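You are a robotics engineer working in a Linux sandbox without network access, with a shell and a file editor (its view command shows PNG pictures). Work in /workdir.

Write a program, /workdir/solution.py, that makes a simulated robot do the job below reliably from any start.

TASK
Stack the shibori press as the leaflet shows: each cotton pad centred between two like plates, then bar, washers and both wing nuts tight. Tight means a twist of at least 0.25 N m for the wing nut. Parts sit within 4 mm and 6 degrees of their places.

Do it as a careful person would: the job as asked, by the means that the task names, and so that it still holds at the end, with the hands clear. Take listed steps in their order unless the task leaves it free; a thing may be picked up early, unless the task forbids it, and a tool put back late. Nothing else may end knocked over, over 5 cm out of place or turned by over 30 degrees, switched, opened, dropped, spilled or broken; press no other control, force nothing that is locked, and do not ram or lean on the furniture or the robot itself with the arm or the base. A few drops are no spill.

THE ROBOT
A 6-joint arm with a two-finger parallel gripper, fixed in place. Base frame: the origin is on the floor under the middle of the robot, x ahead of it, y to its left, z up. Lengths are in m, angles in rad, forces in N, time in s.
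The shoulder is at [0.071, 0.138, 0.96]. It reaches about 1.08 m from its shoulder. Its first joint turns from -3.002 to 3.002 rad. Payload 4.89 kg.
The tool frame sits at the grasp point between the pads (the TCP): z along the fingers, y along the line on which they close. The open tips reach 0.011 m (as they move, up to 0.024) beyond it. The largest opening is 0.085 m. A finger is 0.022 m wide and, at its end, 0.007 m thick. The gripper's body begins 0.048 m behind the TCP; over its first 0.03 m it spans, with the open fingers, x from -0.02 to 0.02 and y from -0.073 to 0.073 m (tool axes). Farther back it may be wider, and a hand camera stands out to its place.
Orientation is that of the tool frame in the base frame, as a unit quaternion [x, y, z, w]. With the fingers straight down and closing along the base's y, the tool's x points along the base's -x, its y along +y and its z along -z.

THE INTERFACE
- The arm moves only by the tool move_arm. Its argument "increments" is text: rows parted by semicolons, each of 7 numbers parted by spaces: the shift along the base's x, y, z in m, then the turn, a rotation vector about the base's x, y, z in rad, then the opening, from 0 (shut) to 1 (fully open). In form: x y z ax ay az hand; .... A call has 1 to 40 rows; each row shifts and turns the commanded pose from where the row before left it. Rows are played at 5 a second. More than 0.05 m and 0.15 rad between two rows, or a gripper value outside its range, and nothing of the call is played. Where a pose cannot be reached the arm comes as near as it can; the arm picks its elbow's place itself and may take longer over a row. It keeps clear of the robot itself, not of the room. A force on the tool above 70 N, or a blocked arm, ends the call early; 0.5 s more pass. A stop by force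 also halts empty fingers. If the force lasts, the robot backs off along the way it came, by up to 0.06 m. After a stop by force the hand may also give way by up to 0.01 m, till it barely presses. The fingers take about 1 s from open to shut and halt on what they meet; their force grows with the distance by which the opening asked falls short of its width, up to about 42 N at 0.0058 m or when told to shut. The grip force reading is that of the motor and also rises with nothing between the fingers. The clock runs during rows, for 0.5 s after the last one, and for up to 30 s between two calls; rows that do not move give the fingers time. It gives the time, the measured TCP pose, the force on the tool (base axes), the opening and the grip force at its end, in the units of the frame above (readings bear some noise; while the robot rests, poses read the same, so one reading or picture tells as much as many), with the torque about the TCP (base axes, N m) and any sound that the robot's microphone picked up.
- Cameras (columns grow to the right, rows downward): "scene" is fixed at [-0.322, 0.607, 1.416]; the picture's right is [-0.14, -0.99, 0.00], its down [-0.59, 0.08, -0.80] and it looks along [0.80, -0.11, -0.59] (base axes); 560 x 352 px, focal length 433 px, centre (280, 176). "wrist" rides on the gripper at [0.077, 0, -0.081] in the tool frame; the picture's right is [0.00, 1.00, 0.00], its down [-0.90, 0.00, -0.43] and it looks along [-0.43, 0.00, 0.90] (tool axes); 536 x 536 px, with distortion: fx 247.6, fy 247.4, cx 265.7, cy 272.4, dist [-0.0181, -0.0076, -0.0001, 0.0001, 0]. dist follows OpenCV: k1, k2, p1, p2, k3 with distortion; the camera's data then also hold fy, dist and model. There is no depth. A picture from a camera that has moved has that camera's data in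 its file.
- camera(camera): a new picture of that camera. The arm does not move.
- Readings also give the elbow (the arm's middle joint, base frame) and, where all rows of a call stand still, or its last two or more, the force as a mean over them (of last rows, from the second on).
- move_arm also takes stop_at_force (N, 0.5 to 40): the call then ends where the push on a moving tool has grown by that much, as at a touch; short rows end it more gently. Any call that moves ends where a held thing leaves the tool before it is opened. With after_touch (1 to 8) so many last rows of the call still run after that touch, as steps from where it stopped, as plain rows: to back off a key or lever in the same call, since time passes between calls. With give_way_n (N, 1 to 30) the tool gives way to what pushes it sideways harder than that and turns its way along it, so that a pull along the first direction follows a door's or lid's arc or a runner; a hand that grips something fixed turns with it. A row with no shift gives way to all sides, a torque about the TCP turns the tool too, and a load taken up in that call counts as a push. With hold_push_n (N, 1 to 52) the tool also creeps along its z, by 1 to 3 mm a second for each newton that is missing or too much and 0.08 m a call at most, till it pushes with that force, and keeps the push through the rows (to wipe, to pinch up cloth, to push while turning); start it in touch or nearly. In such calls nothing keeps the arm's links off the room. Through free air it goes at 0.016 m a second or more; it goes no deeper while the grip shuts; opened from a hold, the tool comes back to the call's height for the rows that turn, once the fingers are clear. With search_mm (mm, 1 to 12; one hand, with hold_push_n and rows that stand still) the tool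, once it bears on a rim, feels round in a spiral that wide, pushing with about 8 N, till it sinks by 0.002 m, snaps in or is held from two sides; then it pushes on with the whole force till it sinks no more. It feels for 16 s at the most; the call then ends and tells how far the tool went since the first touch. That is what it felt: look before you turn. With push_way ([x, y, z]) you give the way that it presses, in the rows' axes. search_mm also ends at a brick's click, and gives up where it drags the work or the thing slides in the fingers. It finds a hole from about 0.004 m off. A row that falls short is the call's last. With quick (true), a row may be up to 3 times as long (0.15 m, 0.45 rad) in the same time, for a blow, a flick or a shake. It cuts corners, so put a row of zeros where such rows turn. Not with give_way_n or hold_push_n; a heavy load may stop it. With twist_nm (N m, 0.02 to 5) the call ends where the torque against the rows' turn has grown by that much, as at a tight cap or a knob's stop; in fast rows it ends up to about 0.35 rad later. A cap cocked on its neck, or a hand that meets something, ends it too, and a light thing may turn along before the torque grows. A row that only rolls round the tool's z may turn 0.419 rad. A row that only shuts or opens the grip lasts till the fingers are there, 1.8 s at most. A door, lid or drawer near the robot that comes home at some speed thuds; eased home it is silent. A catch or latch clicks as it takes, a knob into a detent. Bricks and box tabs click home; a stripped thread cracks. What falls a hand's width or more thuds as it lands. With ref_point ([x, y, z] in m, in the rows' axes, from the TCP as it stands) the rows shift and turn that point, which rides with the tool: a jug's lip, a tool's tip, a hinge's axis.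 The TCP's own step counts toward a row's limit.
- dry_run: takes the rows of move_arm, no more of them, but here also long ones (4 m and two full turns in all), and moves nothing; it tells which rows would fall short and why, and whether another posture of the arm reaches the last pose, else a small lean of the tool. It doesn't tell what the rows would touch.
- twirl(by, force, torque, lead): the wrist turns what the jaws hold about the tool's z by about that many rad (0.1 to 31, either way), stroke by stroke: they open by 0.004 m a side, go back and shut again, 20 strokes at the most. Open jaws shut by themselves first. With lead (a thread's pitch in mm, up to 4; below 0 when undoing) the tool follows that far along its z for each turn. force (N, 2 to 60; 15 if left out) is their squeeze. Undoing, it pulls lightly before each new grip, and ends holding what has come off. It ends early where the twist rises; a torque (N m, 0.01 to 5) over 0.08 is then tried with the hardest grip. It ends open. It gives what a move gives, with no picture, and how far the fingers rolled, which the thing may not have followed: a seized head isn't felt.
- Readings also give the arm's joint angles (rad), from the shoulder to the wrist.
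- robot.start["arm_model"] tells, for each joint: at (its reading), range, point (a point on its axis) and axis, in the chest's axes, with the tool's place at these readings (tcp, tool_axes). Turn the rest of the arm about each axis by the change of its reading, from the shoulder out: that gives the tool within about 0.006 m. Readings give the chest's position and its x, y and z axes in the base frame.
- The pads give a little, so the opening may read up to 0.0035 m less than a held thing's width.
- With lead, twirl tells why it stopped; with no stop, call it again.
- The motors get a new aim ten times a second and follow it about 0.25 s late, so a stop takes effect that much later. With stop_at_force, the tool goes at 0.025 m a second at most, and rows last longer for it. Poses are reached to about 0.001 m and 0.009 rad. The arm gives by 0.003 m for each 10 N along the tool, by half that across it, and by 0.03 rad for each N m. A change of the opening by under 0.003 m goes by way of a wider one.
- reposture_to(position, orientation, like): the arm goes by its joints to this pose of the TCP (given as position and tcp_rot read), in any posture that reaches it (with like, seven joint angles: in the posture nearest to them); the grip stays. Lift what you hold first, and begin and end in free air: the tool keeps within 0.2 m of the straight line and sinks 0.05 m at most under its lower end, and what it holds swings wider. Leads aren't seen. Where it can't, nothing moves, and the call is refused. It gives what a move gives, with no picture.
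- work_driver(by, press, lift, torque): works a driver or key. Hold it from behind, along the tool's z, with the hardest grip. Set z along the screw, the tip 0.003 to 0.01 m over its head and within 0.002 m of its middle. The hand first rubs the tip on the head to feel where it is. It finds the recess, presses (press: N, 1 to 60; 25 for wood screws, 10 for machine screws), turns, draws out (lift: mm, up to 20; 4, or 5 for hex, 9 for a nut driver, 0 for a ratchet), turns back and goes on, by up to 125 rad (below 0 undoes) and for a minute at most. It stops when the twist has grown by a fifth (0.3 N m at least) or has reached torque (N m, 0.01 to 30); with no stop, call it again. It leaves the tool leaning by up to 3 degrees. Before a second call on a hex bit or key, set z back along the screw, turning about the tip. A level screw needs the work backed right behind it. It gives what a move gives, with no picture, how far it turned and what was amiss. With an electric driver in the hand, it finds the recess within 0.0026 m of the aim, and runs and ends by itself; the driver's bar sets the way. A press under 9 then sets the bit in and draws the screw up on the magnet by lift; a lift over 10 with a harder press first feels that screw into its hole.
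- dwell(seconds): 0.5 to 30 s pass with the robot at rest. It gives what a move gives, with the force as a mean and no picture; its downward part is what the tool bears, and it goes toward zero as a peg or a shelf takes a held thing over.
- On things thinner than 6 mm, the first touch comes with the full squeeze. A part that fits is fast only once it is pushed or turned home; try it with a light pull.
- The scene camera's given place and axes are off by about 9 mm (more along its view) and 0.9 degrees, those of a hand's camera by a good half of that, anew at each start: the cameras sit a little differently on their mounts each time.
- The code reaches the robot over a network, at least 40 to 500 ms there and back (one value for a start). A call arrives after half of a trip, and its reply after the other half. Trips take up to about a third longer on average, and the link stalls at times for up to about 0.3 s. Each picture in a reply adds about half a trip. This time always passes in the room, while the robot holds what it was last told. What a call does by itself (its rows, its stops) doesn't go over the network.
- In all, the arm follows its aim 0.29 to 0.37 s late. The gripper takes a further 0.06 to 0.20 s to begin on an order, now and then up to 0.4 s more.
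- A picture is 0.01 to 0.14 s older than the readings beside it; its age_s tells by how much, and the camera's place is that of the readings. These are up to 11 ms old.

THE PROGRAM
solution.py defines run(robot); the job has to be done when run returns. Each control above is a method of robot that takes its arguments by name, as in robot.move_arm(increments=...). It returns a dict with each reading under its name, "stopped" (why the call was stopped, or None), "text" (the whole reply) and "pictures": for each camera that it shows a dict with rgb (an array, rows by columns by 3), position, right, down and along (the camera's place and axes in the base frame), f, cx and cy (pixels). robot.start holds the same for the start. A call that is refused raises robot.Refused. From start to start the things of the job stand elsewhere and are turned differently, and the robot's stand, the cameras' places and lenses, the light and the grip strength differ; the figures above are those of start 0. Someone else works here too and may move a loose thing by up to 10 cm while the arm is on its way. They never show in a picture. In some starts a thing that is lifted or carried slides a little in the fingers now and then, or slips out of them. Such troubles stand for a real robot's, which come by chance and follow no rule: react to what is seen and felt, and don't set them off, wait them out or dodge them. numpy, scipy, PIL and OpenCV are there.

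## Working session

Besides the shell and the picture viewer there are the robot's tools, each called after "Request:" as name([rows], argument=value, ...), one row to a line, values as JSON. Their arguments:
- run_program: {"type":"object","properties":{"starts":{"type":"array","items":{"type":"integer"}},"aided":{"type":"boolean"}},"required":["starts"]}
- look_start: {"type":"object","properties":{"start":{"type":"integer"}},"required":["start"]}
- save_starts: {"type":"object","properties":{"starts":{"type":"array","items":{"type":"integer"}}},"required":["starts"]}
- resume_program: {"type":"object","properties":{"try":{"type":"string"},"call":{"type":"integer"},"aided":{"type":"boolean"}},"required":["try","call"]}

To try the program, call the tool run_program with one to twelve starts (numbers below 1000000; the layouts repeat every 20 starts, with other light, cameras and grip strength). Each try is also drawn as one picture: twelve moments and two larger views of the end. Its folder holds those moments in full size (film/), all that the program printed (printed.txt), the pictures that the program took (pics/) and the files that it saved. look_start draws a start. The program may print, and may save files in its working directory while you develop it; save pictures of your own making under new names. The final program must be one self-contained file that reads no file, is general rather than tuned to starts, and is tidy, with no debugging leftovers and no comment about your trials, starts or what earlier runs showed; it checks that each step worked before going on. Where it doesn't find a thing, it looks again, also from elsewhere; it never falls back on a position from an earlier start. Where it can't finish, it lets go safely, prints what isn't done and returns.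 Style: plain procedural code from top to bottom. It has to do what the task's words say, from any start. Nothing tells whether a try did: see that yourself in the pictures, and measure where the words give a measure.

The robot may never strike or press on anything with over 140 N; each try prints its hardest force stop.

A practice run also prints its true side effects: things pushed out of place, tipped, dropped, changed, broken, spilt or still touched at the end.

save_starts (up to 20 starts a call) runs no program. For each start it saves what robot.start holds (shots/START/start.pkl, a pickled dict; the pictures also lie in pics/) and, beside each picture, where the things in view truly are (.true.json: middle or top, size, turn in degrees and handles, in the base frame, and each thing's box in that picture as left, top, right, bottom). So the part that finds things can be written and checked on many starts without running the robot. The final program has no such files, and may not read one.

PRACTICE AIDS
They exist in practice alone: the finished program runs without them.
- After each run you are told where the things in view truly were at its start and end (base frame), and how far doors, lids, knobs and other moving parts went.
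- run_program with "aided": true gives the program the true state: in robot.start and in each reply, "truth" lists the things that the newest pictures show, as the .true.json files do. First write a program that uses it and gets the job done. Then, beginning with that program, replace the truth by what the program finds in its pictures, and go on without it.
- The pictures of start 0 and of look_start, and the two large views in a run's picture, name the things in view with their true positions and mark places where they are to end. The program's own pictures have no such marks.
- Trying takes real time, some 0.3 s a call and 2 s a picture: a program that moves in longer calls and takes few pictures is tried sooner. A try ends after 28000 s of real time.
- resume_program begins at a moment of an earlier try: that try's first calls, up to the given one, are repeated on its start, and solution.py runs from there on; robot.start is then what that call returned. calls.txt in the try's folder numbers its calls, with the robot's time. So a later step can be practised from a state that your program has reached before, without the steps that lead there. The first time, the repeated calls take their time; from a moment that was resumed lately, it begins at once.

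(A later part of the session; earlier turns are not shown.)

Request:
run_program(starts=[14], aided=true)

```text
start 14: the program ran to its end; ended at 88 s after 55 calls; force stops 0; side effects: none; picture: runs/013_start14/film.png
truly, at the start (base frame, m): press base middle [0.522, 0.362, 0.824], turned 47.0 degrees; red diamond plate middle [0.288, 0.479, 0.762], turned -45.0 degrees; pleated cotton pad middle [0.625, -0.015, 0.756], turned -135.0 degrees; red diamond plate middle [0.525, 0.094, 0.762], turned -45.0 degrees; yellow round plate middle [0.362, 0.553, 0.762], turned -45.0 degrees; pleated cotton pad middle [0.709, 0.068, 0.756], turned -135.0 degrees; yellow round plate middle [0.674, 0.242, 0.762], turned -45.0 degrees; green square plate middle [0.214, 0.405, 0.762], turned -45.0 degrees; pleated cotton pad middle [0.792, 0.152, 0.756], turned -135.0 degrees; green square plate middle [0.599, 0.168, 0.762], turned -45.0 degrees; clamp bar middle [0.366, 0.267, 0.756], turned -22.0 degrees; steel washer middle [0.108, 0.504, 0.759], turned 135.0 degrees; steel washer middle [0.157, 0.553, 0.759], turned 135.0 degrees; wing nut middle [0.21, 0.606, 0.759], turned 135.0 degrees; wing nut middle [0.276, 0.668, 0.759], turned -132.0 degrees; press board middle [0.449, 0.329, 0.751], turned -45.0 degrees
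truly, at the end (base frame, m): press base middle [0.522, 0.362, 0.824], turned 47.0 degrees; red diamond plate middle [0.288, 0.479, 0.762], turned -45.0 degrees; pleated cotton pad middle [0.625, -0.015, 0.756], turned -135.0 degrees; red diamond plate middle [0.525, 0.094, 0.762], turned -45.0 degrees; yellow round plate middle [0.362, 0.553, 0.762], turned -45.0 degrees; pleated cotton pad middle [0.709, 0.068, 0.756], turned -135.0 degrees; yellow round plate middle [0.674, 0.242, 0.762], turned -45.0 degrees; green square plate middle [0.214, 0.405, 0.762], turned -45.0 degrees; pleated cotton pad middle [0.792, 0.152, 0.756], turned -135.0 degrees; green square plate middle [0.599, 0.168, 0.762], turned -45.0 degrees; clamp bar middle [0.366, 0.267, 0.756], turned -22.0 degrees; steel washer middle [0.108, 0.504, 0.759], turned 135.0 degrees; steel washer middle [0.157, 0.553, 0.759], turned 135.0 degrees; wing nut middle [0.21, 0.606, 0.759], turned 135.0 degrees; wing nut middle [0.276, 0.668, 0.759], turned -132.0 degrees; shibori press leaflet middle [0.652, 0.532, 0.873], turned -45.0 degrees
475, 0.428, 0.0, 1.522, 1.95, 1.567, -1.574] 60.3
[0.0005, 0, 0] [-1.  -0.6 -0.2] [ 0.16  0.04 -0.  ] [0.475, 0.428, 0.0, 1.522, 1.95, 1.567, -1.571] 61.5
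   rest [-1.  -0.6 -0.3] [ 0.16  0.04 -0.  ] [0.475, 0.428, 0.0, 1.522, 1.95, 1.567, -1.571] 62.7
[0.0005, 0, 0] [ 0.3 -0.5 -0.2] [ 0.16  0.04 -0.  ] [0.475, 0.429, 0.0, 1.52, 1.95, 1.567, -1.571] 63.8
   rest [ 0.2 -0.5 -0.1] [ 0.16  0.04 -0.  ] [0.475, 0.429, 0.0, 1.52, 1.95, 1.567, -1.571] 64.9
[0.0005, 0, 0] [ 0.2 -0.5 -0.1] [ 0.16  0.04 -0.  ] [0.475, 0.429, 0.0, 1.52, 1.95, 1.567, -1.571] 66.0
   rest [ 0.2 -0.5 -0.1] [ 0.16  0.04 -0.  ] [0.475, 0.429, 0.0, 1.52, 1.95, 1.567, -1.571] 67.1
[-0.0005, 0, 0] [ 0.1 -0.4 -1.3] [ 0.16  0.04 -0.  ] [0.475, 0.429, 0.0, 1.522, 1.951, 1.567, -1.571] 68.2
   rest [ 0.1 -0.4 -1.2] [ 0.16  0.04 -0.  ] [0.475, 0.429, 0.0, 1.522, 1.951, 1.567, -1.571] 69.3
[-0.0005, 0, 0] [ 0.1 -0.4 -1.2] [ 0.16  0.04 -0.  ] [0.475, 0.429, 0.0, 1.522, 1.951, 1.567, -1.571] 70.5
   rest [ 0.1 -0.4 -1.2] [ 0.16  0.04 -0.  ] [0.475, 0.429, 0.0, 1.522, 1.951, 1.567, -1.571] 71.6
[-0.0005, 0, 0] [-1.  -0.5 -1.2] [ 0.26 -0.02 -0.  ] [0.475, 0.428, 0.0, 1.524, 1.953, 1.567, -1.571] 72.8
   rest [-0.9 -0.5 -1.3] [ 0.16  0.04 -0.  ] [0.475, 0.428, 0.0, 1.524, 1.953, 1.567, -1.571] 74.1
[0, 0.0005, 0] [-1.1  0.4 -1.1] [ 0.16  0.04 -0.  ] [0.476, 0.429, 0.0, 1.522, 1.951, 1.567, -1.569] 75.2
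   rest [-1.1  0.4 -1.1] [ 0.16  0.04 -0.  ] [0.476, 0.429, 0.0, 1.522, 1.951, 1.567, -1.569] 76.3
[0, 0.0005, 0] [-1.1  0.4 -1.1] [ 0.16  0.04 -0.  ] [0.476, 0.429, 0.0, 1.522, 1.951, 1.567, -1.569] 77.5
   rest [-1.1  0.4 -1.1] [ 0.16  0.04 -0.  ] [0.476, 0.429, 0.0, 1.522, 1.951, 1.567, -1.569] 78.6
[0, 0.0005, 0] [-0.2  1.6 -1.1] [ 0.16  0.04 -0.  ] [0.476, 0.433, 0.0, 1.517, 1.95, 1.567, -1.567] 79.7
   rest [-0.3  1.6 -1. ] [ 0.16  0.04 -0.  ] [0.476, 0.433, 0.0, 1.518, 1.951, 1.567, -1.567] 80.8
[0, -0.0005, 0] [-0.2  0.5 -1.1] [ 0.16  0.04 -0.  ] [0.475, 0.431, 0.0, 1.52, 1.951, 1.567, -1.569] 82.0
   rest [-0.2  0.5 -1.1] [ 0.16  0.04 -0.  ] [0.475, 0.431, 0.0, 1.52, 1.951, 1.567, -1.569] 83.1
[0, -0.0005, 0] [-1.  -0.6 -0.2] [ 0.26 -0.02 -0.  ] [0.475, 0.426, 0.0, 1.524, 1.951, 1.567, -1.571] 84.2
   rest [-1.  -0.6 -0.2] [ 0.16  0.04 -0.  ] [0.475, 0.428, 0.0, 1.522, 1.95, 1.567, -1.571] 85.3
[0, -0.0005, 0] [-1.  -0.6 -0.2] [ 0.16  0.04 -0.  ] [0.475, 0.428, 0.0, 1.522, 1.95, 1.567, -1.571] 86.5
   rest [-1.  -0.6 -0.2] [ 0.16  0.04 -0.  ] [0.475, 0.428, 0.0, 1.522, 1.95, 1.567, -1.571] 87.6
```

```bash
cd /workdir; head -32 runs/013_start14/printed.txt
```

```text
start [ 0.1  0.  -0.3] [ 0.39 -0.24 -0.  ] [0.475, 0.428, 0.0, 1.525, 1.96, 1.567, -1.574] 7.6
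fwd [ 0.1 -0.5 -1.2] [-0.45  0.14  0.  ] [0.478, 0.435, 0.0, 1.513, 1.941, 1.576, 1.571] 10.8
  rest [-0.1 -0.6 -0.9] [-0.45  0.14 -0.  ] [0.478, 0.433, 0.0, 1.515, 1.941, 1.576, 1.567] 12.1
back [-0.7 -0.1 -0.9] [ 0.41  0.02 -0.  ] [0.473, 0.428, 0.0, 1.525, 1.957, 1.564, -1.578] 15.2
  rest [-0.6 -0.1 -0.8] [0.41 0.02 0.  ] [0.473, 0.428, 0.0, 1.525, 1.957, 1.564, -1.574] 16.5
fwd [ 0.4  0.1 -1.1] [-0.39  0.24  0.  ] [0.476, 0.435, 0.0, 1.511, 1.939, 1.574, 1.569] 19.7
  rest [ 0.4  0.1 -1. ] [-0.39  0.24  0.  ] [0.476, 0.435, 0.0, 1.511, 1.939, 1.574, 1.566] 21.0
back [-0.4  0.  -0.8] [ 0.26 -0.02 -0.  ] [0.475, 0.428, 0.0, 1.525, 1.957, 1.567, -1.574] 24.1
  rest [-0.5  0.  -0.7] [ 0.26 -0.02 -0.  ] [0.475, 0.428, 0.0, 1.525, 1.957, 1.567, -1.571] 25.4
fwd [-0.2  0.  -1.1] [-0.39  0.24  0.  ] [0.478, 0.435, 0.0, 1.511, 1.939, 1.576, 1.569] 28.5
  rest [-0.1 -0.1 -1. ] [-0.39  0.24  0.  ] [0.478, 0.435, 0.0, 1.513, 1.939, 1.576, 1.566] 29.9
back [-0.6 -0.2 -1. ] [ 0.06  0.1  -0.  ] [0.475, 0.429, 0.0, 1.522, 1.951, 1.569, -1.574] 33.0
  rest [-0.6 -0.2 -0.9] [ 0.06  0.1  -0.  ] [0.475, 0.429, 0.0, 1.522, 1.951, 1.569, -1.571] 34.3
seg [-0.6 -0.2 -1. ] [ 0.08 -0.08  0.  ] [0.475, 0.428, 0.0, 1.524, 1.955, 1.569, -1.049] 35.6
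seg [-0.6 -0.2 -1. ] [ 0.11 -0.2   0.  ] [0.476, 0.428, 0.0, 1.524, 1.955, 1.571, -0.522] 37.0
seg [-0.7 -0.2 -0.9] [ 0.05 -0.22  0.  ] [0.476, 0.428, 0.0, 1.524, 1.955, 1.573, 0.003] 38.3
seg [-0.7 -0.2 -0.9] [-0.12 -0.23 -0.  ] [0.476, 0.429, 0.0, 1.522, 1.953, 1.574, 0.529] 39.6
seg [-0.6 -0.2 -0.9] [-0.14 -0.08 -0.  ] [0.476, 0.429, 0.0, 1.52, 1.951, 1.574, 1.049] 41.0
seg [-0.6 -0.1 -0.4] [-0.26  0.02  0.  ] [0.476, 0.429, 0.0, 1.518, 1.946, 1.574, 1.571] 42.3
seg [-0.7 -1.  -1.6] [-0.17 -0.19  0.  ] [0.476, 0.429, 0.0, 1.524, 1.953, 1.574, 1.044] 43.6
seg [-0.8 -0.2 -0.3] [-0.12 -0.23  0.  ] [0.476, 0.428, 0.0, 1.522, 1.953, 1.573, 0.522] 44.9
seg [-0.9 -0.2 -0.5] [ 0.05 -0.22  0.  ] [0.476, 0.428, 0.0, 1.524, 1.955, 1.573, -0.003] 46.2
seg [-1.  -0.2 -0.5] [ 0.21 -0.15  0.  ] [0.476, 0.428, 0.0, 1.524, 1.955, 1.571, -0.524] 47.5
seg [-1.  -0.1 -0.5] [ 0.16 -0.    0.  ] [0.476, 0.428, 0.0, 1.524, 1.953, 1.569, -1.049] 48.9
seg [-1.1 -0.1 -0.4] [ 0.22  0.14 -0.  ] [0.475, 0.428, 0.0, 1.522, 1.951, 1.567, -1.573] 50.2
fast [-0.5 -0.9 -0.7] [-0.35  0.08  0.  ] [0.476, 0.431, 0.0, 1.518, 1.944, 1.576, 1.573] 52.7
fast [-0.5 -0.6 -1.6] [ 0.47  0.12 -0.  ] [0.473, 0.429, 0.0, 1.525, 1.955, 1.564, -1.578] 55.3
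fast [-0.8 -0.6 -1.4] [-0.1   0.06  0.  ] [0.476, 0.429, 0.0, 1.522, 1.95, 1.571, 1.571] 57.8
fast [-1.  -0.6 -0.3] [ 0.16  0.04 -0.  ] [0.475, 0.428, 0.0, 1.522, 1.95, 1.567, -1.574] 60.3
[0.0005, 0, 0] [-1.  -0.6 -0.2] [ 0.16  0.04 -0.  ] [0.475, 0.428, 0.0, 1.522, 1.95, 1.567, -1.571] 61.5
   rest [-1.  -0.6 -0.3] [ 0.16  0.04 -0.  ] [0.475, 0.428, 0.0, 1.522, 1.95, 1.567, -1.571] 62.7
[0.0005, 0, 0] [ 0.3 -0.5 -0.2] [ 0.16  0.04 -0.  ] [0.475, 0.429, 0.0, 1.52, 1.95, 1.567, -1.571] 63.8
```

```bash
cd /workdir; cat dev/build.sh; wc -l dev/main.py dev/tail.py; sed -n 1,420p dev/main.py
```

```text
cd /workdir; cat dev/main.py dev/tail.py > solution.py; python3 -c "import solution"
 1006 dev/main.py
   51 dev/tail.py
 1057 total
"""Stacks the shibori press: plates and pads on the two rods, then bar, washers and wing nuts.

Every part is found and measured by fitting a model of its edges to the hand camera's pictures.
Lengths are in m, angles in rad. A thing's pose (p, R) is that of the middle of its underside.
"""
from types import SimpleNamespace

import cv2
import numpy as np
from scipy.spatial import ConvexHull
from scipy.spatial.transform import Rotation

# The leaflet's order, from the bottom up: the part and its place along the press.
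ROD = 0.07
ORDER = [('red', 0), ('pad', 0), ('red', 0), ('yellow', 0), ('pad', 0), ('yellow', 0),
         ('green', 0), ('pad', 0), ('green', 0), ('bar', 0),
         ('washer', -ROD), ('washer', ROD), ('nut', -ROD), ('nut', ROD)]
PLATES = ('red', 'yellow', 'green')
PLATE_LENGTH = 0.17        # as it looks from afar, with its thickness
REST_HEIGHT = 0.009        # of the rests that plates and washers are laid out on
SLAB_HEIGHT = 0.022
ROD_HEIGHT = 0.15
THREAD_START = 0.014       # a nut slides this far down a rod before its thread takes
PITCH = 0.00125
SNUG, TIGHT = 0.12, 0.42   # twists in N m
FULL_GAP = 0.0853
CARRY_HEIGHT = 0.205       # of the tool over the bench

# How far a fit may shift (x, y, z) and turn (about x, y, z) a thing.
FLAT = [0.05, 0.05, 1e-5, 1e-5, 1e-5, 1.0]
LEVEL = [0.05, 0.05, 0.02, 1e-5, 1e-5, 1.0]
LOOSE = [0.05, 0.05, 0.02, 0.1, 0.1, 1.0]
GRIPPED = [0.005, 0.005, 0.002, 0.1, 0.1, 0.2]

UP = np.array([0.0, 0.0, 1.0])
DOWN = np.diag([-1.0, 1.0, -1.0])

arm = SimpleNamespace()    # the robot, its last readings and what it holds
room = SimpleNamespace()   # what has been seen so far


# ---------------------------------------------------------------- geometry

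def turn(vector):
    return Rotation.from_rotvec(vector).as_matrix()


def rotvec(R):
    return Rotation.from_matrix(R).as_rotvec()


def wrap(angle, period=2 * np.pi):
    return (angle + period / 2) % period - period / 2


def heading(angle):
    return np.array([np.cos(angle), np.sin(angle), 0.0])


def yaw_of(R):
    return np.arctan2(R[1, 0] - R[0, 1], R[0, 0] + R[1, 1])


def tilt_of(R):
    return np.arccos(min(1.0, abs(R[2, 2])))


def unit(v):
    return v / np.maximum(np.linalg.norm(v, axis=-1, keepdims=True), 1e-12)


def apart(a, b):
    """The level distance between two points."""
    return np.hypot(a[0] - b[0], a[1] - b[1])


def ring(radius, x=0.0, corners=32):
    a = (np.arange(corners) + 0.5) * 2 * np.pi / corners
    return np.stack([x + radius * np.cos(a), radius * np.sin(a)], 1)


def oblong(length, width, x=0.0):
    return np.array([[1, 1], [-1, 1], [-1, -1], [1, -1]]) * [length / 2, width / 2] + [x, 0]


def prism(outline, low, high):
    return np.array([[x, y, z] for z in (low, high) for x, y in outline])


def faces(corners):
    """The planes (normal, offset) that bound a convex solid."""
    return np.unique(ConvexHull(corners).equations.round(7) + 0.0, axis=0)


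def posed(planes, p, R):
    normals = planes[:, :3] @ R.T
    return np.c_[normals, planes[:, 3] - normals @ p]


def outside(planes, points):
    """About how far each point lies outside a convex solid."""
    return (points @ planes[:, :3].T + planes[:, 3]).max(1)


def hidden(planes, points, eye):
    """Which points a convex solid hides from the eye."""
    a = points @ planes[:, :3].T + planes[:, 3]
    b = planes[:, :3] @ eye + planes[:, 3]
    t = a / np.where(a == b, 1e-12, a - b)
    enter = np.where(a > 0, np.where(b > 0, 2.0, t), 0.0).max(1)
    leave = np.where((b > 0) & (a <= 0), t, 1.0).min(1)
    return enter < leave


# ---------------------------------------------------------------- the parts and the hand

def model(solids, holes, top, spacing=0.003, **facts):
    """Samples the edges of a part made of convex solids, with round holes in its top face."""
    planes = [faces(solid) for solid in solids]
    rows = []
    for k, corners in enumerate(solids):
        hull = ConvexHull(corners)
        for i, neighbours in enumerate(hull.neighbors):
            for j in neighbours[neighbours > i]:
                n1, n2 = hull.equations[[i, j], :3]
                a, b = corners[np.intersect1d(hull.simplices[i], hull.simplices[j])]
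                count = int(np.ceil(np.linalg.norm(b - a) / spacing)) if n1 @ n2 < 0.9999 else 0
                rows += [[*(a + (s + 0.5) / count * (b - a)), *unit(b - a), *n1, *n2, k] for s in range(count)]
    for x, radius in holes:
        for a in np.arange(16) * np.pi / 8:
            rows.append([*([x, 0, top] + radius * heading(a)), *heading(a + np.pi / 2), *UP, *-heading(a), -1])
    rows = np.array(rows)
    for k, solid in enumerate(planes):
        rows = rows[np.isin(rows[:, 12], (k, -1)) | (outside(solid, rows[:, :3]) > 1e-4)]
    return SimpleNamespace(solids=solids, planes=planes, holes=holes, top=top, points=rows[:, :3],
                           tangents=rows[:, 3:6], normals=rows[:, 6:12].reshape(-1, 2, 3), owner=rows[:, 12],
                           small=np.abs(rows[:, :2]).max() < 0.03, **facts)


def plate(middle, **facts):
    solids = [prism(oblong(0.1657, 0.0217), 0.0004, 0.008), prism(middle, 0.0004, 0.008)]
    return model(solids, [(-ROD, 0.005), (ROD, 0.005)], 0.008, height=0.008, tips=0.001, enough=0.5, **facts)


# The solids follow the edges as they are seen, just inside the parts' bevels.
# colour: ranges of log(red / green), log(blue / green) and log(brightness), all against the board's grey.
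# width, yaws, tips: the grip's opening, its turns against the part, the fingertips' height on the part.
# enough: the share of its edges that must show in the pictures.
WING = [(0.006, 0.002), (0.0193, 0.011), (0.0193, 0.017), (0.018, 0.02), (0.012, 0.019), (0.006, 0.01)]
WINGS = [np.array([[side * x, y, z] for x, z in WING for y in (-0.002, 0.002)]) for side in (-1, 1)]
RODS = [prism(ring(0.0038, x, 16), 0.0214, 0.1494) for x in (-ROD, ROD)]
KINDS = {
    'red': plate(np.array([[0.0447, 0], [0, 0.0288], [-0.0447, 0], [0, -0.0288]]), name='red diamond plate',
                 colour=((0.25, 2), (-0.3, 0.5), (-3, 0.5)), width=0.0488, yaws=(0.572, -0.572)),
    'yellow': plate(ring(0.0279, corners=48), name='yellow round plate',
                    colour=((-0.25, 0.25), (-3, -0.3), (-0.5, 2)), width=0.056, yaws=(0,)),
    'green': plate(oblong(0.0517, 0.0517), name='green square plate',
                   colour=((-2, -0.2), (-2, -0.03), (-1.2, 1)), width=0.052, yaws=(0,)),
    'pad': model([prism(oblong(0.0993, 0.0553), 0, 0.0137)], [], 0.0137, name='cotton pad', height=0.014,
                 colour=((-0.2, 0.04), (-0.02, 0.25), (0, 2)), width=0.056, yaws=(0,), tips=0.002, enough=0.5),
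    'bar': model([prism(oblong(0.1796, 0.0356), 0, 0.014)], [(-ROD, 0.005), (ROD, 0.005)], 0.014, name='bar',
                 height=0.014, colour=((0.09, 0.35), (-0.5, -0.11), (-0.8, 0.5)), width=0.036, yaws=(0,),
                 tips=0.002, enough=0.55),
    'washer': model([prism(ring(0.012), 0.0004, 0.003)], [(0, 0.0043)], 0.003, name='washer', height=0.003,
                    colour=((-0.2, 0.08), (-0.1, 0.3), (-0.9, 2)), width=0.024, yaws=np.arange(6) * np.pi / 6,
                    tips=-0.0005, enough=0.45),
    'nut': model([prism(ring(0.008, corners=24), 0, 0.01)] + WINGS, [(0, 0.0041)], 0.01, 0.0015, name='wing nut',
                 height=0.02, colour=((-0.08, 0.45), (-2, -0.25), (-1.6, 0.8)), width=0.039, yaws=(np.pi / 2,),
                 tips=0.0105, enough=0.35),
    'base': model([prism(oblong(0.1992, 0.1092), 0, 0.0214)] + RODS, [], 0.0214, 0.004, name='press base',
                  colour=((-0.2, 0.06), (-0.03, 0.3), (-0.9, 2)), enough=0.35),
    'rods': model(RODS, [], 0.0214, enough=0.45),
}


def thing(kind, p, R):
    return SimpleNamespace(kind=kind, p=np.array(p, float), R=R, support=0.0)


def solids_of(item):
    return [posed(planes, item.p, item.R) for planes in KINDS[item.kind].planes]


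def tip_reach(gap):
    """How far the fingertips reach beyond the tool's point; they swing on arcs."""
    return 0.011 + 0.05715 * (np.sqrt(1 - (gap / 0.1143 - 0.11) ** 2) - 0.772)


def hand_solids(gap, p, R):
    """The gripper's body, the camera, the box opposite it, and both fingers with their links."""
    tip, g = tip_reach(gap), gap / 2
    solids = [prism(oblong(0.04, 0.15), -0.075, -0.055), prism(oblong(0.038, 0.036, 0.08), -0.2, -0.083),
              prism(oblong(0.032, 0.032, -0.044), -0.2, -0.083)]
    finger = [(g, tip + 0.001), (g + 0.009, tip + 0.001), (g + 0.018, tip - 0.045), (g, tip - 0.045)]
    link = [(g, tip - 0.04), (g + 0.02, tip - 0.035), (g + 0.036, tip - 0.062), (0.075, -0.07), (0, -0.07)]
    for outline, half in ((finger, 0.0125), (link, 0.021)):
        solids += [np.array([[x, side * y, z] for x in (-half, half) for y, z in outline]) for side in (-1, 1)]
    return [posed(faces(solid), p, R) for solid in solids]


# ---------------------------------------------------------------- moving

def note(reading):
    arm.reading = reading
    arm.p = np.array(reading['position'])
    arm.R = Rotation.from_quat(reading['tcp_rot']).as_matrix()


def measure_arm(start):
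    """Takes from the arm's model the lengths that bound its reach."""
    links = start['arm_model']
    points, across, along = np.array(links['point']), np.array(links['axis'][1]), np.array(links['tool_axes'][2])
    to_tool = np.array(links['tcp']) - points[5]
    arm.pivot = np.array(start['chest position']) + points[0]
    arm.stretch = sum(np.linalg.norm(np.cross(points[b] - points[a], across)) for a, b in ((1, 3), (3, 4))) - 0.004
    arm.side = (points[5] - points[0]) @ across
    arm.hand = to_tool @ along
    arm.knuckle = np.linalg.norm(np.cross(to_tool, along))


def hand(yaw, lean=0.0):
    """The tool pointing down, with its camera looking towards yaw."""
    return turn(yaw * UP) @ turn([0, -lean, 0]) @ DOWN


def bearing(p):
    """The hand's yaw at which the wrist joint is in the middle of its range."""
    d = p - arm.pivot
    return np.arctan2(d[1], d[0]) - np.arcsin(min(1.0, arm.side / np.hypot(d[0], d[1])))


def wrist_turn(p, R):
    return wrap(yaw_of(R @ DOWN) - bearing(p))


def reachable(p, R):
    d = p - arm.hand * R[:, 2] - arm.pivot
    out = np.sqrt(max(d[0] ** 2 + d[1] ** 2 - arm.side ** 2, 0)) - arm.knuckle
    return np.hypot(out, d[2]) < arm.stretch


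def within_reach(p, R):
    p = np.array(p, float)
    inward = unit((arm.pivot - p) * [1, 1, 0])
    while not reachable(p, R) and apart(p, arm.pivot) > 0.3:
        p += 0.004 * inward
    return p


def play(steps, rest=0, **options):
    """Plays shifts and turns, then rests; False if something stopped the arm."""
    rows = [[*step, arm.gap / FULL_GAP] for step in [*steps] + [[0] * 6] * rest]
    for first in range(0, len(rows), 40):
        text = '; '.join(' '.join('%.6f' % value for value in row) for row in rows[first:first + 40])
        note(arm.robot.move_arm(increments=text, **options))
        if arm.reading['stopped']:
            return False
    return True


def move(*poses, step=0.04, rest=1, **options):
    """Goes through the poses in straight lines, turning the way that keeps the wrist in its range."""
    p, R, steps = arm.p, arm.R, []
    for end, end_R in poses:
        begin = p
        yaws = [bearing(q) + wrist_turn(q, Q) for q, Q in ((p, R), (end, end_R))]
        leans = [rotvec(turn(-yaw * UP) @ Q @ DOWN) for yaw, Q in zip(yaws, (R, end_R))]
        swing = np.hypot(yaws[1] - yaws[0], np.linalg.norm(leans[1] - leans[0]))
        count = int(max(1, np.ceil(max(np.linalg.norm(end - begin) / step, swing / 0.135))))
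        for s in np.arange(1, count + 1) / count:
            q = begin + s * (end - begin)
            Q = turn(np.interp(s, (0, 1), yaws) * UP) @ turn(leans[0] + s * (leans[1] - leans[0])) @ DOWN
            steps.append([*(q - p), *rotvec(Q @ R.T)])
            p, R = q, Q
    return play(steps, rest, **options)


def overhead(p, R):
    return within_reach([p[0], p[1], max(p[2], room.level + CARRY_HEIGHT)], R), R


def travel(p, R):
    """Goes up, across and, feeling its way, down to the pose; False if it did not get there."""
    p = within_reach(p, R)
    above = overhead(p, R)
    if not move(overhead(arm.p, arm.R), above, rest=2):
        return False
    if above[0][2] > p[2] + 0.001:
        move((p, R), step=0.005, rest=2, stop_at_force=8)
    return np.linalg.norm(arm.p - p) < 0.01


def settle(p, R, lever=0.02, tolerance=0.0004):
    """Trims the pose until points within lever of the tool are on their marks."""
    for _ in range(6):
        shift, swing = p - arm.p, rotvec(R @ arm.R.T)
        if np.hypot(*shift[:2]) + lever * abs(swing[2]) < tolerance and abs(shift[2]) < 0.0006:
            return
        if np.linalg.norm(shift) > 0.01 or np.linalg.norm(swing) > 0.1:
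            return
        play([0.6 * np.r_[shift, swing]], rest=1)


def lower(height, step, force):
    """Goes straight down to that height; True if the tool met something on the way."""
    drop = arm.p[2] - height
    count = int(np.ceil(drop / step))
    return count > 0 and not play([[0, 0, -drop / count, 0, 0, 0]] * count, stop_at_force=force)


def fingers(gap):
    arm.gap = min(gap, FULL_GAP)
    play([], rest=3)


def gripping(kind):
    return -0.005 < arm.reading['finger_gap'] - KINDS[kind].width < 0.003


def let_go():
    """Opens a little and rises straight up until the fingers are over the rods."""
    if arm.gap == 0:
        fingers(arm.reading['finger_gap'] + 0.012)
    arm.held = None
    top = room.level + CARRY_HEIGHT
    if arm.p[2] < top:
        move((arm.p + min(0.03, top - arm.p[2]) * UP, arm.R), step=0.008, rest=0)
        move(overhead(arm.p, arm.R), step=0.02)


# ---------------------------------------------------------------- pictures

def look(camera='wrist'):
    """A new picture, with what is needed to project into it."""
    reply = arm.robot.camera(camera=camera)
    picture = reply['pictures'][camera]
    return view_of(picture, camera == 'wrist')


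def view_of(picture, on_hand):
    view = SimpleNamespace(
        image=cv2.GaussianBlur(picture['rgb'].astype(np.float32), (0, 0), 0.6), on_hand=on_hand,
        eye=np.array(picture['position']), axes=np.array([picture[k] for k in ('right', 'down', 'along')]).T,
        f=np.array([picture['f'], picture.get('fy', picture['f'])]), middle=np.array([picture['cx'], picture['cy']]),
        dist=picture.get('dist', np.zeros(5)), screens=[], held=None)
    view.grey = np.median(view.image, (0, 1))
    if on_hand:
        solids = hand_solids(arm.reading['finger_gap'], arm.p, arm.R)
        view.screens = solids[:1] + solids[3:]
        if arm.held:
            view.held = thing(arm.held.kind, arm.p + arm.R @ arm.held.p, arm.R @ arm.held.R)
        uv, seen = in_sight(view, bench_grid(room.centre, (0.37, 0.13), 0.01))
        view.grey = np.median(sample(view, uv)[seen], 0) if seen.sum() > 30 else room.grey
    return view


def camera_of(view):
    """The camera's place and axes, corrected for how it really sits on the hand."""
    if not view.on_hand:
        return view.eye, view.axes
    return view.eye + view.axes @ room.mount[:3], view.axes @ turn(room.mount[3:])


def pixels(view, points):
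    eye, axes = camera_of(view)
    d = (points - eye) @ axes
    x, y = [d[..., k] / np.maximum(d[..., 2], 1e-3) for k in (0, 1)]
    k1, k2, p1, p2, k3 = view.dist
    r2 = np.minimum(x * x + y * y, 3.0)
    gain = 1 + r2 * (k1 + r2 * (k2 + r2 * k3))
    return np.stack([x * gain + 2 * p1 * x * y + p2 * (r2 + 2 * x * x),
                     y * gain + 2 * p2 * x * y + p1 * (r2 + 2 * y * y)], -1) * view.f + view.middle


def sample(view, uv):
    uv = uv.astype(np.float32)
    return cv2.remap(view.image, uv[..., 0], uv[..., 1], cv2.INTER_CUBIC, borderMode=cv2.BORDER_REPLICATE)


def in_sight(view, points, item=None, others=()):
    """The pixels of points (of the item), and which of them neither the hand nor other things hide."""
    eye, _ = camera_of(view)
    uv = pixels(view, points)
    seen = (uv >= 6).all(-1) & (uv < np.array(view.image.shape[1::-1]) - 7).all(-1)
    lifted = points + 0.002 * unit(eye - points)
    things = [other for other in (view.held, *others) if other and other is not item]
    for planes in view.screens + [planes for other in things for planes in solids_of(other)]:
        seen[seen] = ~hidden(planes - [0, 0, 0, 0.0005], lifted[seen], eye)
    return uv, seen


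def bench_grid(centre, half, cell):
    along, across = np.meshgrid(*[np.arange(-h, h, cell) for h in half])
    return centre + along[..., None] * heading(room.yaw) + across[..., None] * heading(room.yaw + np.pi / 2)


def likeness(kind, view, rgb):
    """From 0 to 1: how well colours suit that kind of part."""
    tint = np.log((room.grey if view.on_hand else view.grey) + 10)
    r, g, b = np.moveaxis(np.log(np.maximum(rgb, 0) + 10) - tint, -1, 0)
    features = (r - g, b - g, g + tint[1] - np.log(view.grey[1] + 10))
    return np.prod([np.clip(0.5 + np.minimum(x - low, high - x) / soft, 0, 1)
                    for x, (low, high), soft in zip(features, KINDS[kind].colour, (0.06, 0.06, 0.15))], 0)


# ---------------------------------------------------------------- fitting models to pictures

def visible_edges(view, item, others):
    """Points and directions of the item's outlines and creases that this view should show."""
    m = KINDS[item.kind]
    eye = (camera_of(view)[0] - item.p) @ item.R
    to_eye = unit(eye - m.points)
    facing = np.einsum('nij,nj->ni', m.normals, to_eye)
    front = facing > 0
    sharp = (m.normals[:, 0] * m.normals[:, 1]).sum(1) < 0.5
    keep = front.any(1) & (sharp | ~front.all(1)) & ((m.owner >= 0) | front[:, 0])
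    for k, planes in enumerate(m.planes):
        keep &= ~((np.maximum(m.owner, 0) != k) & hidden(planes, m.points + 0.0003 * to_eye, eye))
    # The lower edge of a side that is only a pixel or two wide merges with its upper edge.
    narrow = facing.max(1) * m.top * view.f[0] / np.linalg.norm(eye - m.points, axis=1) < 3
```

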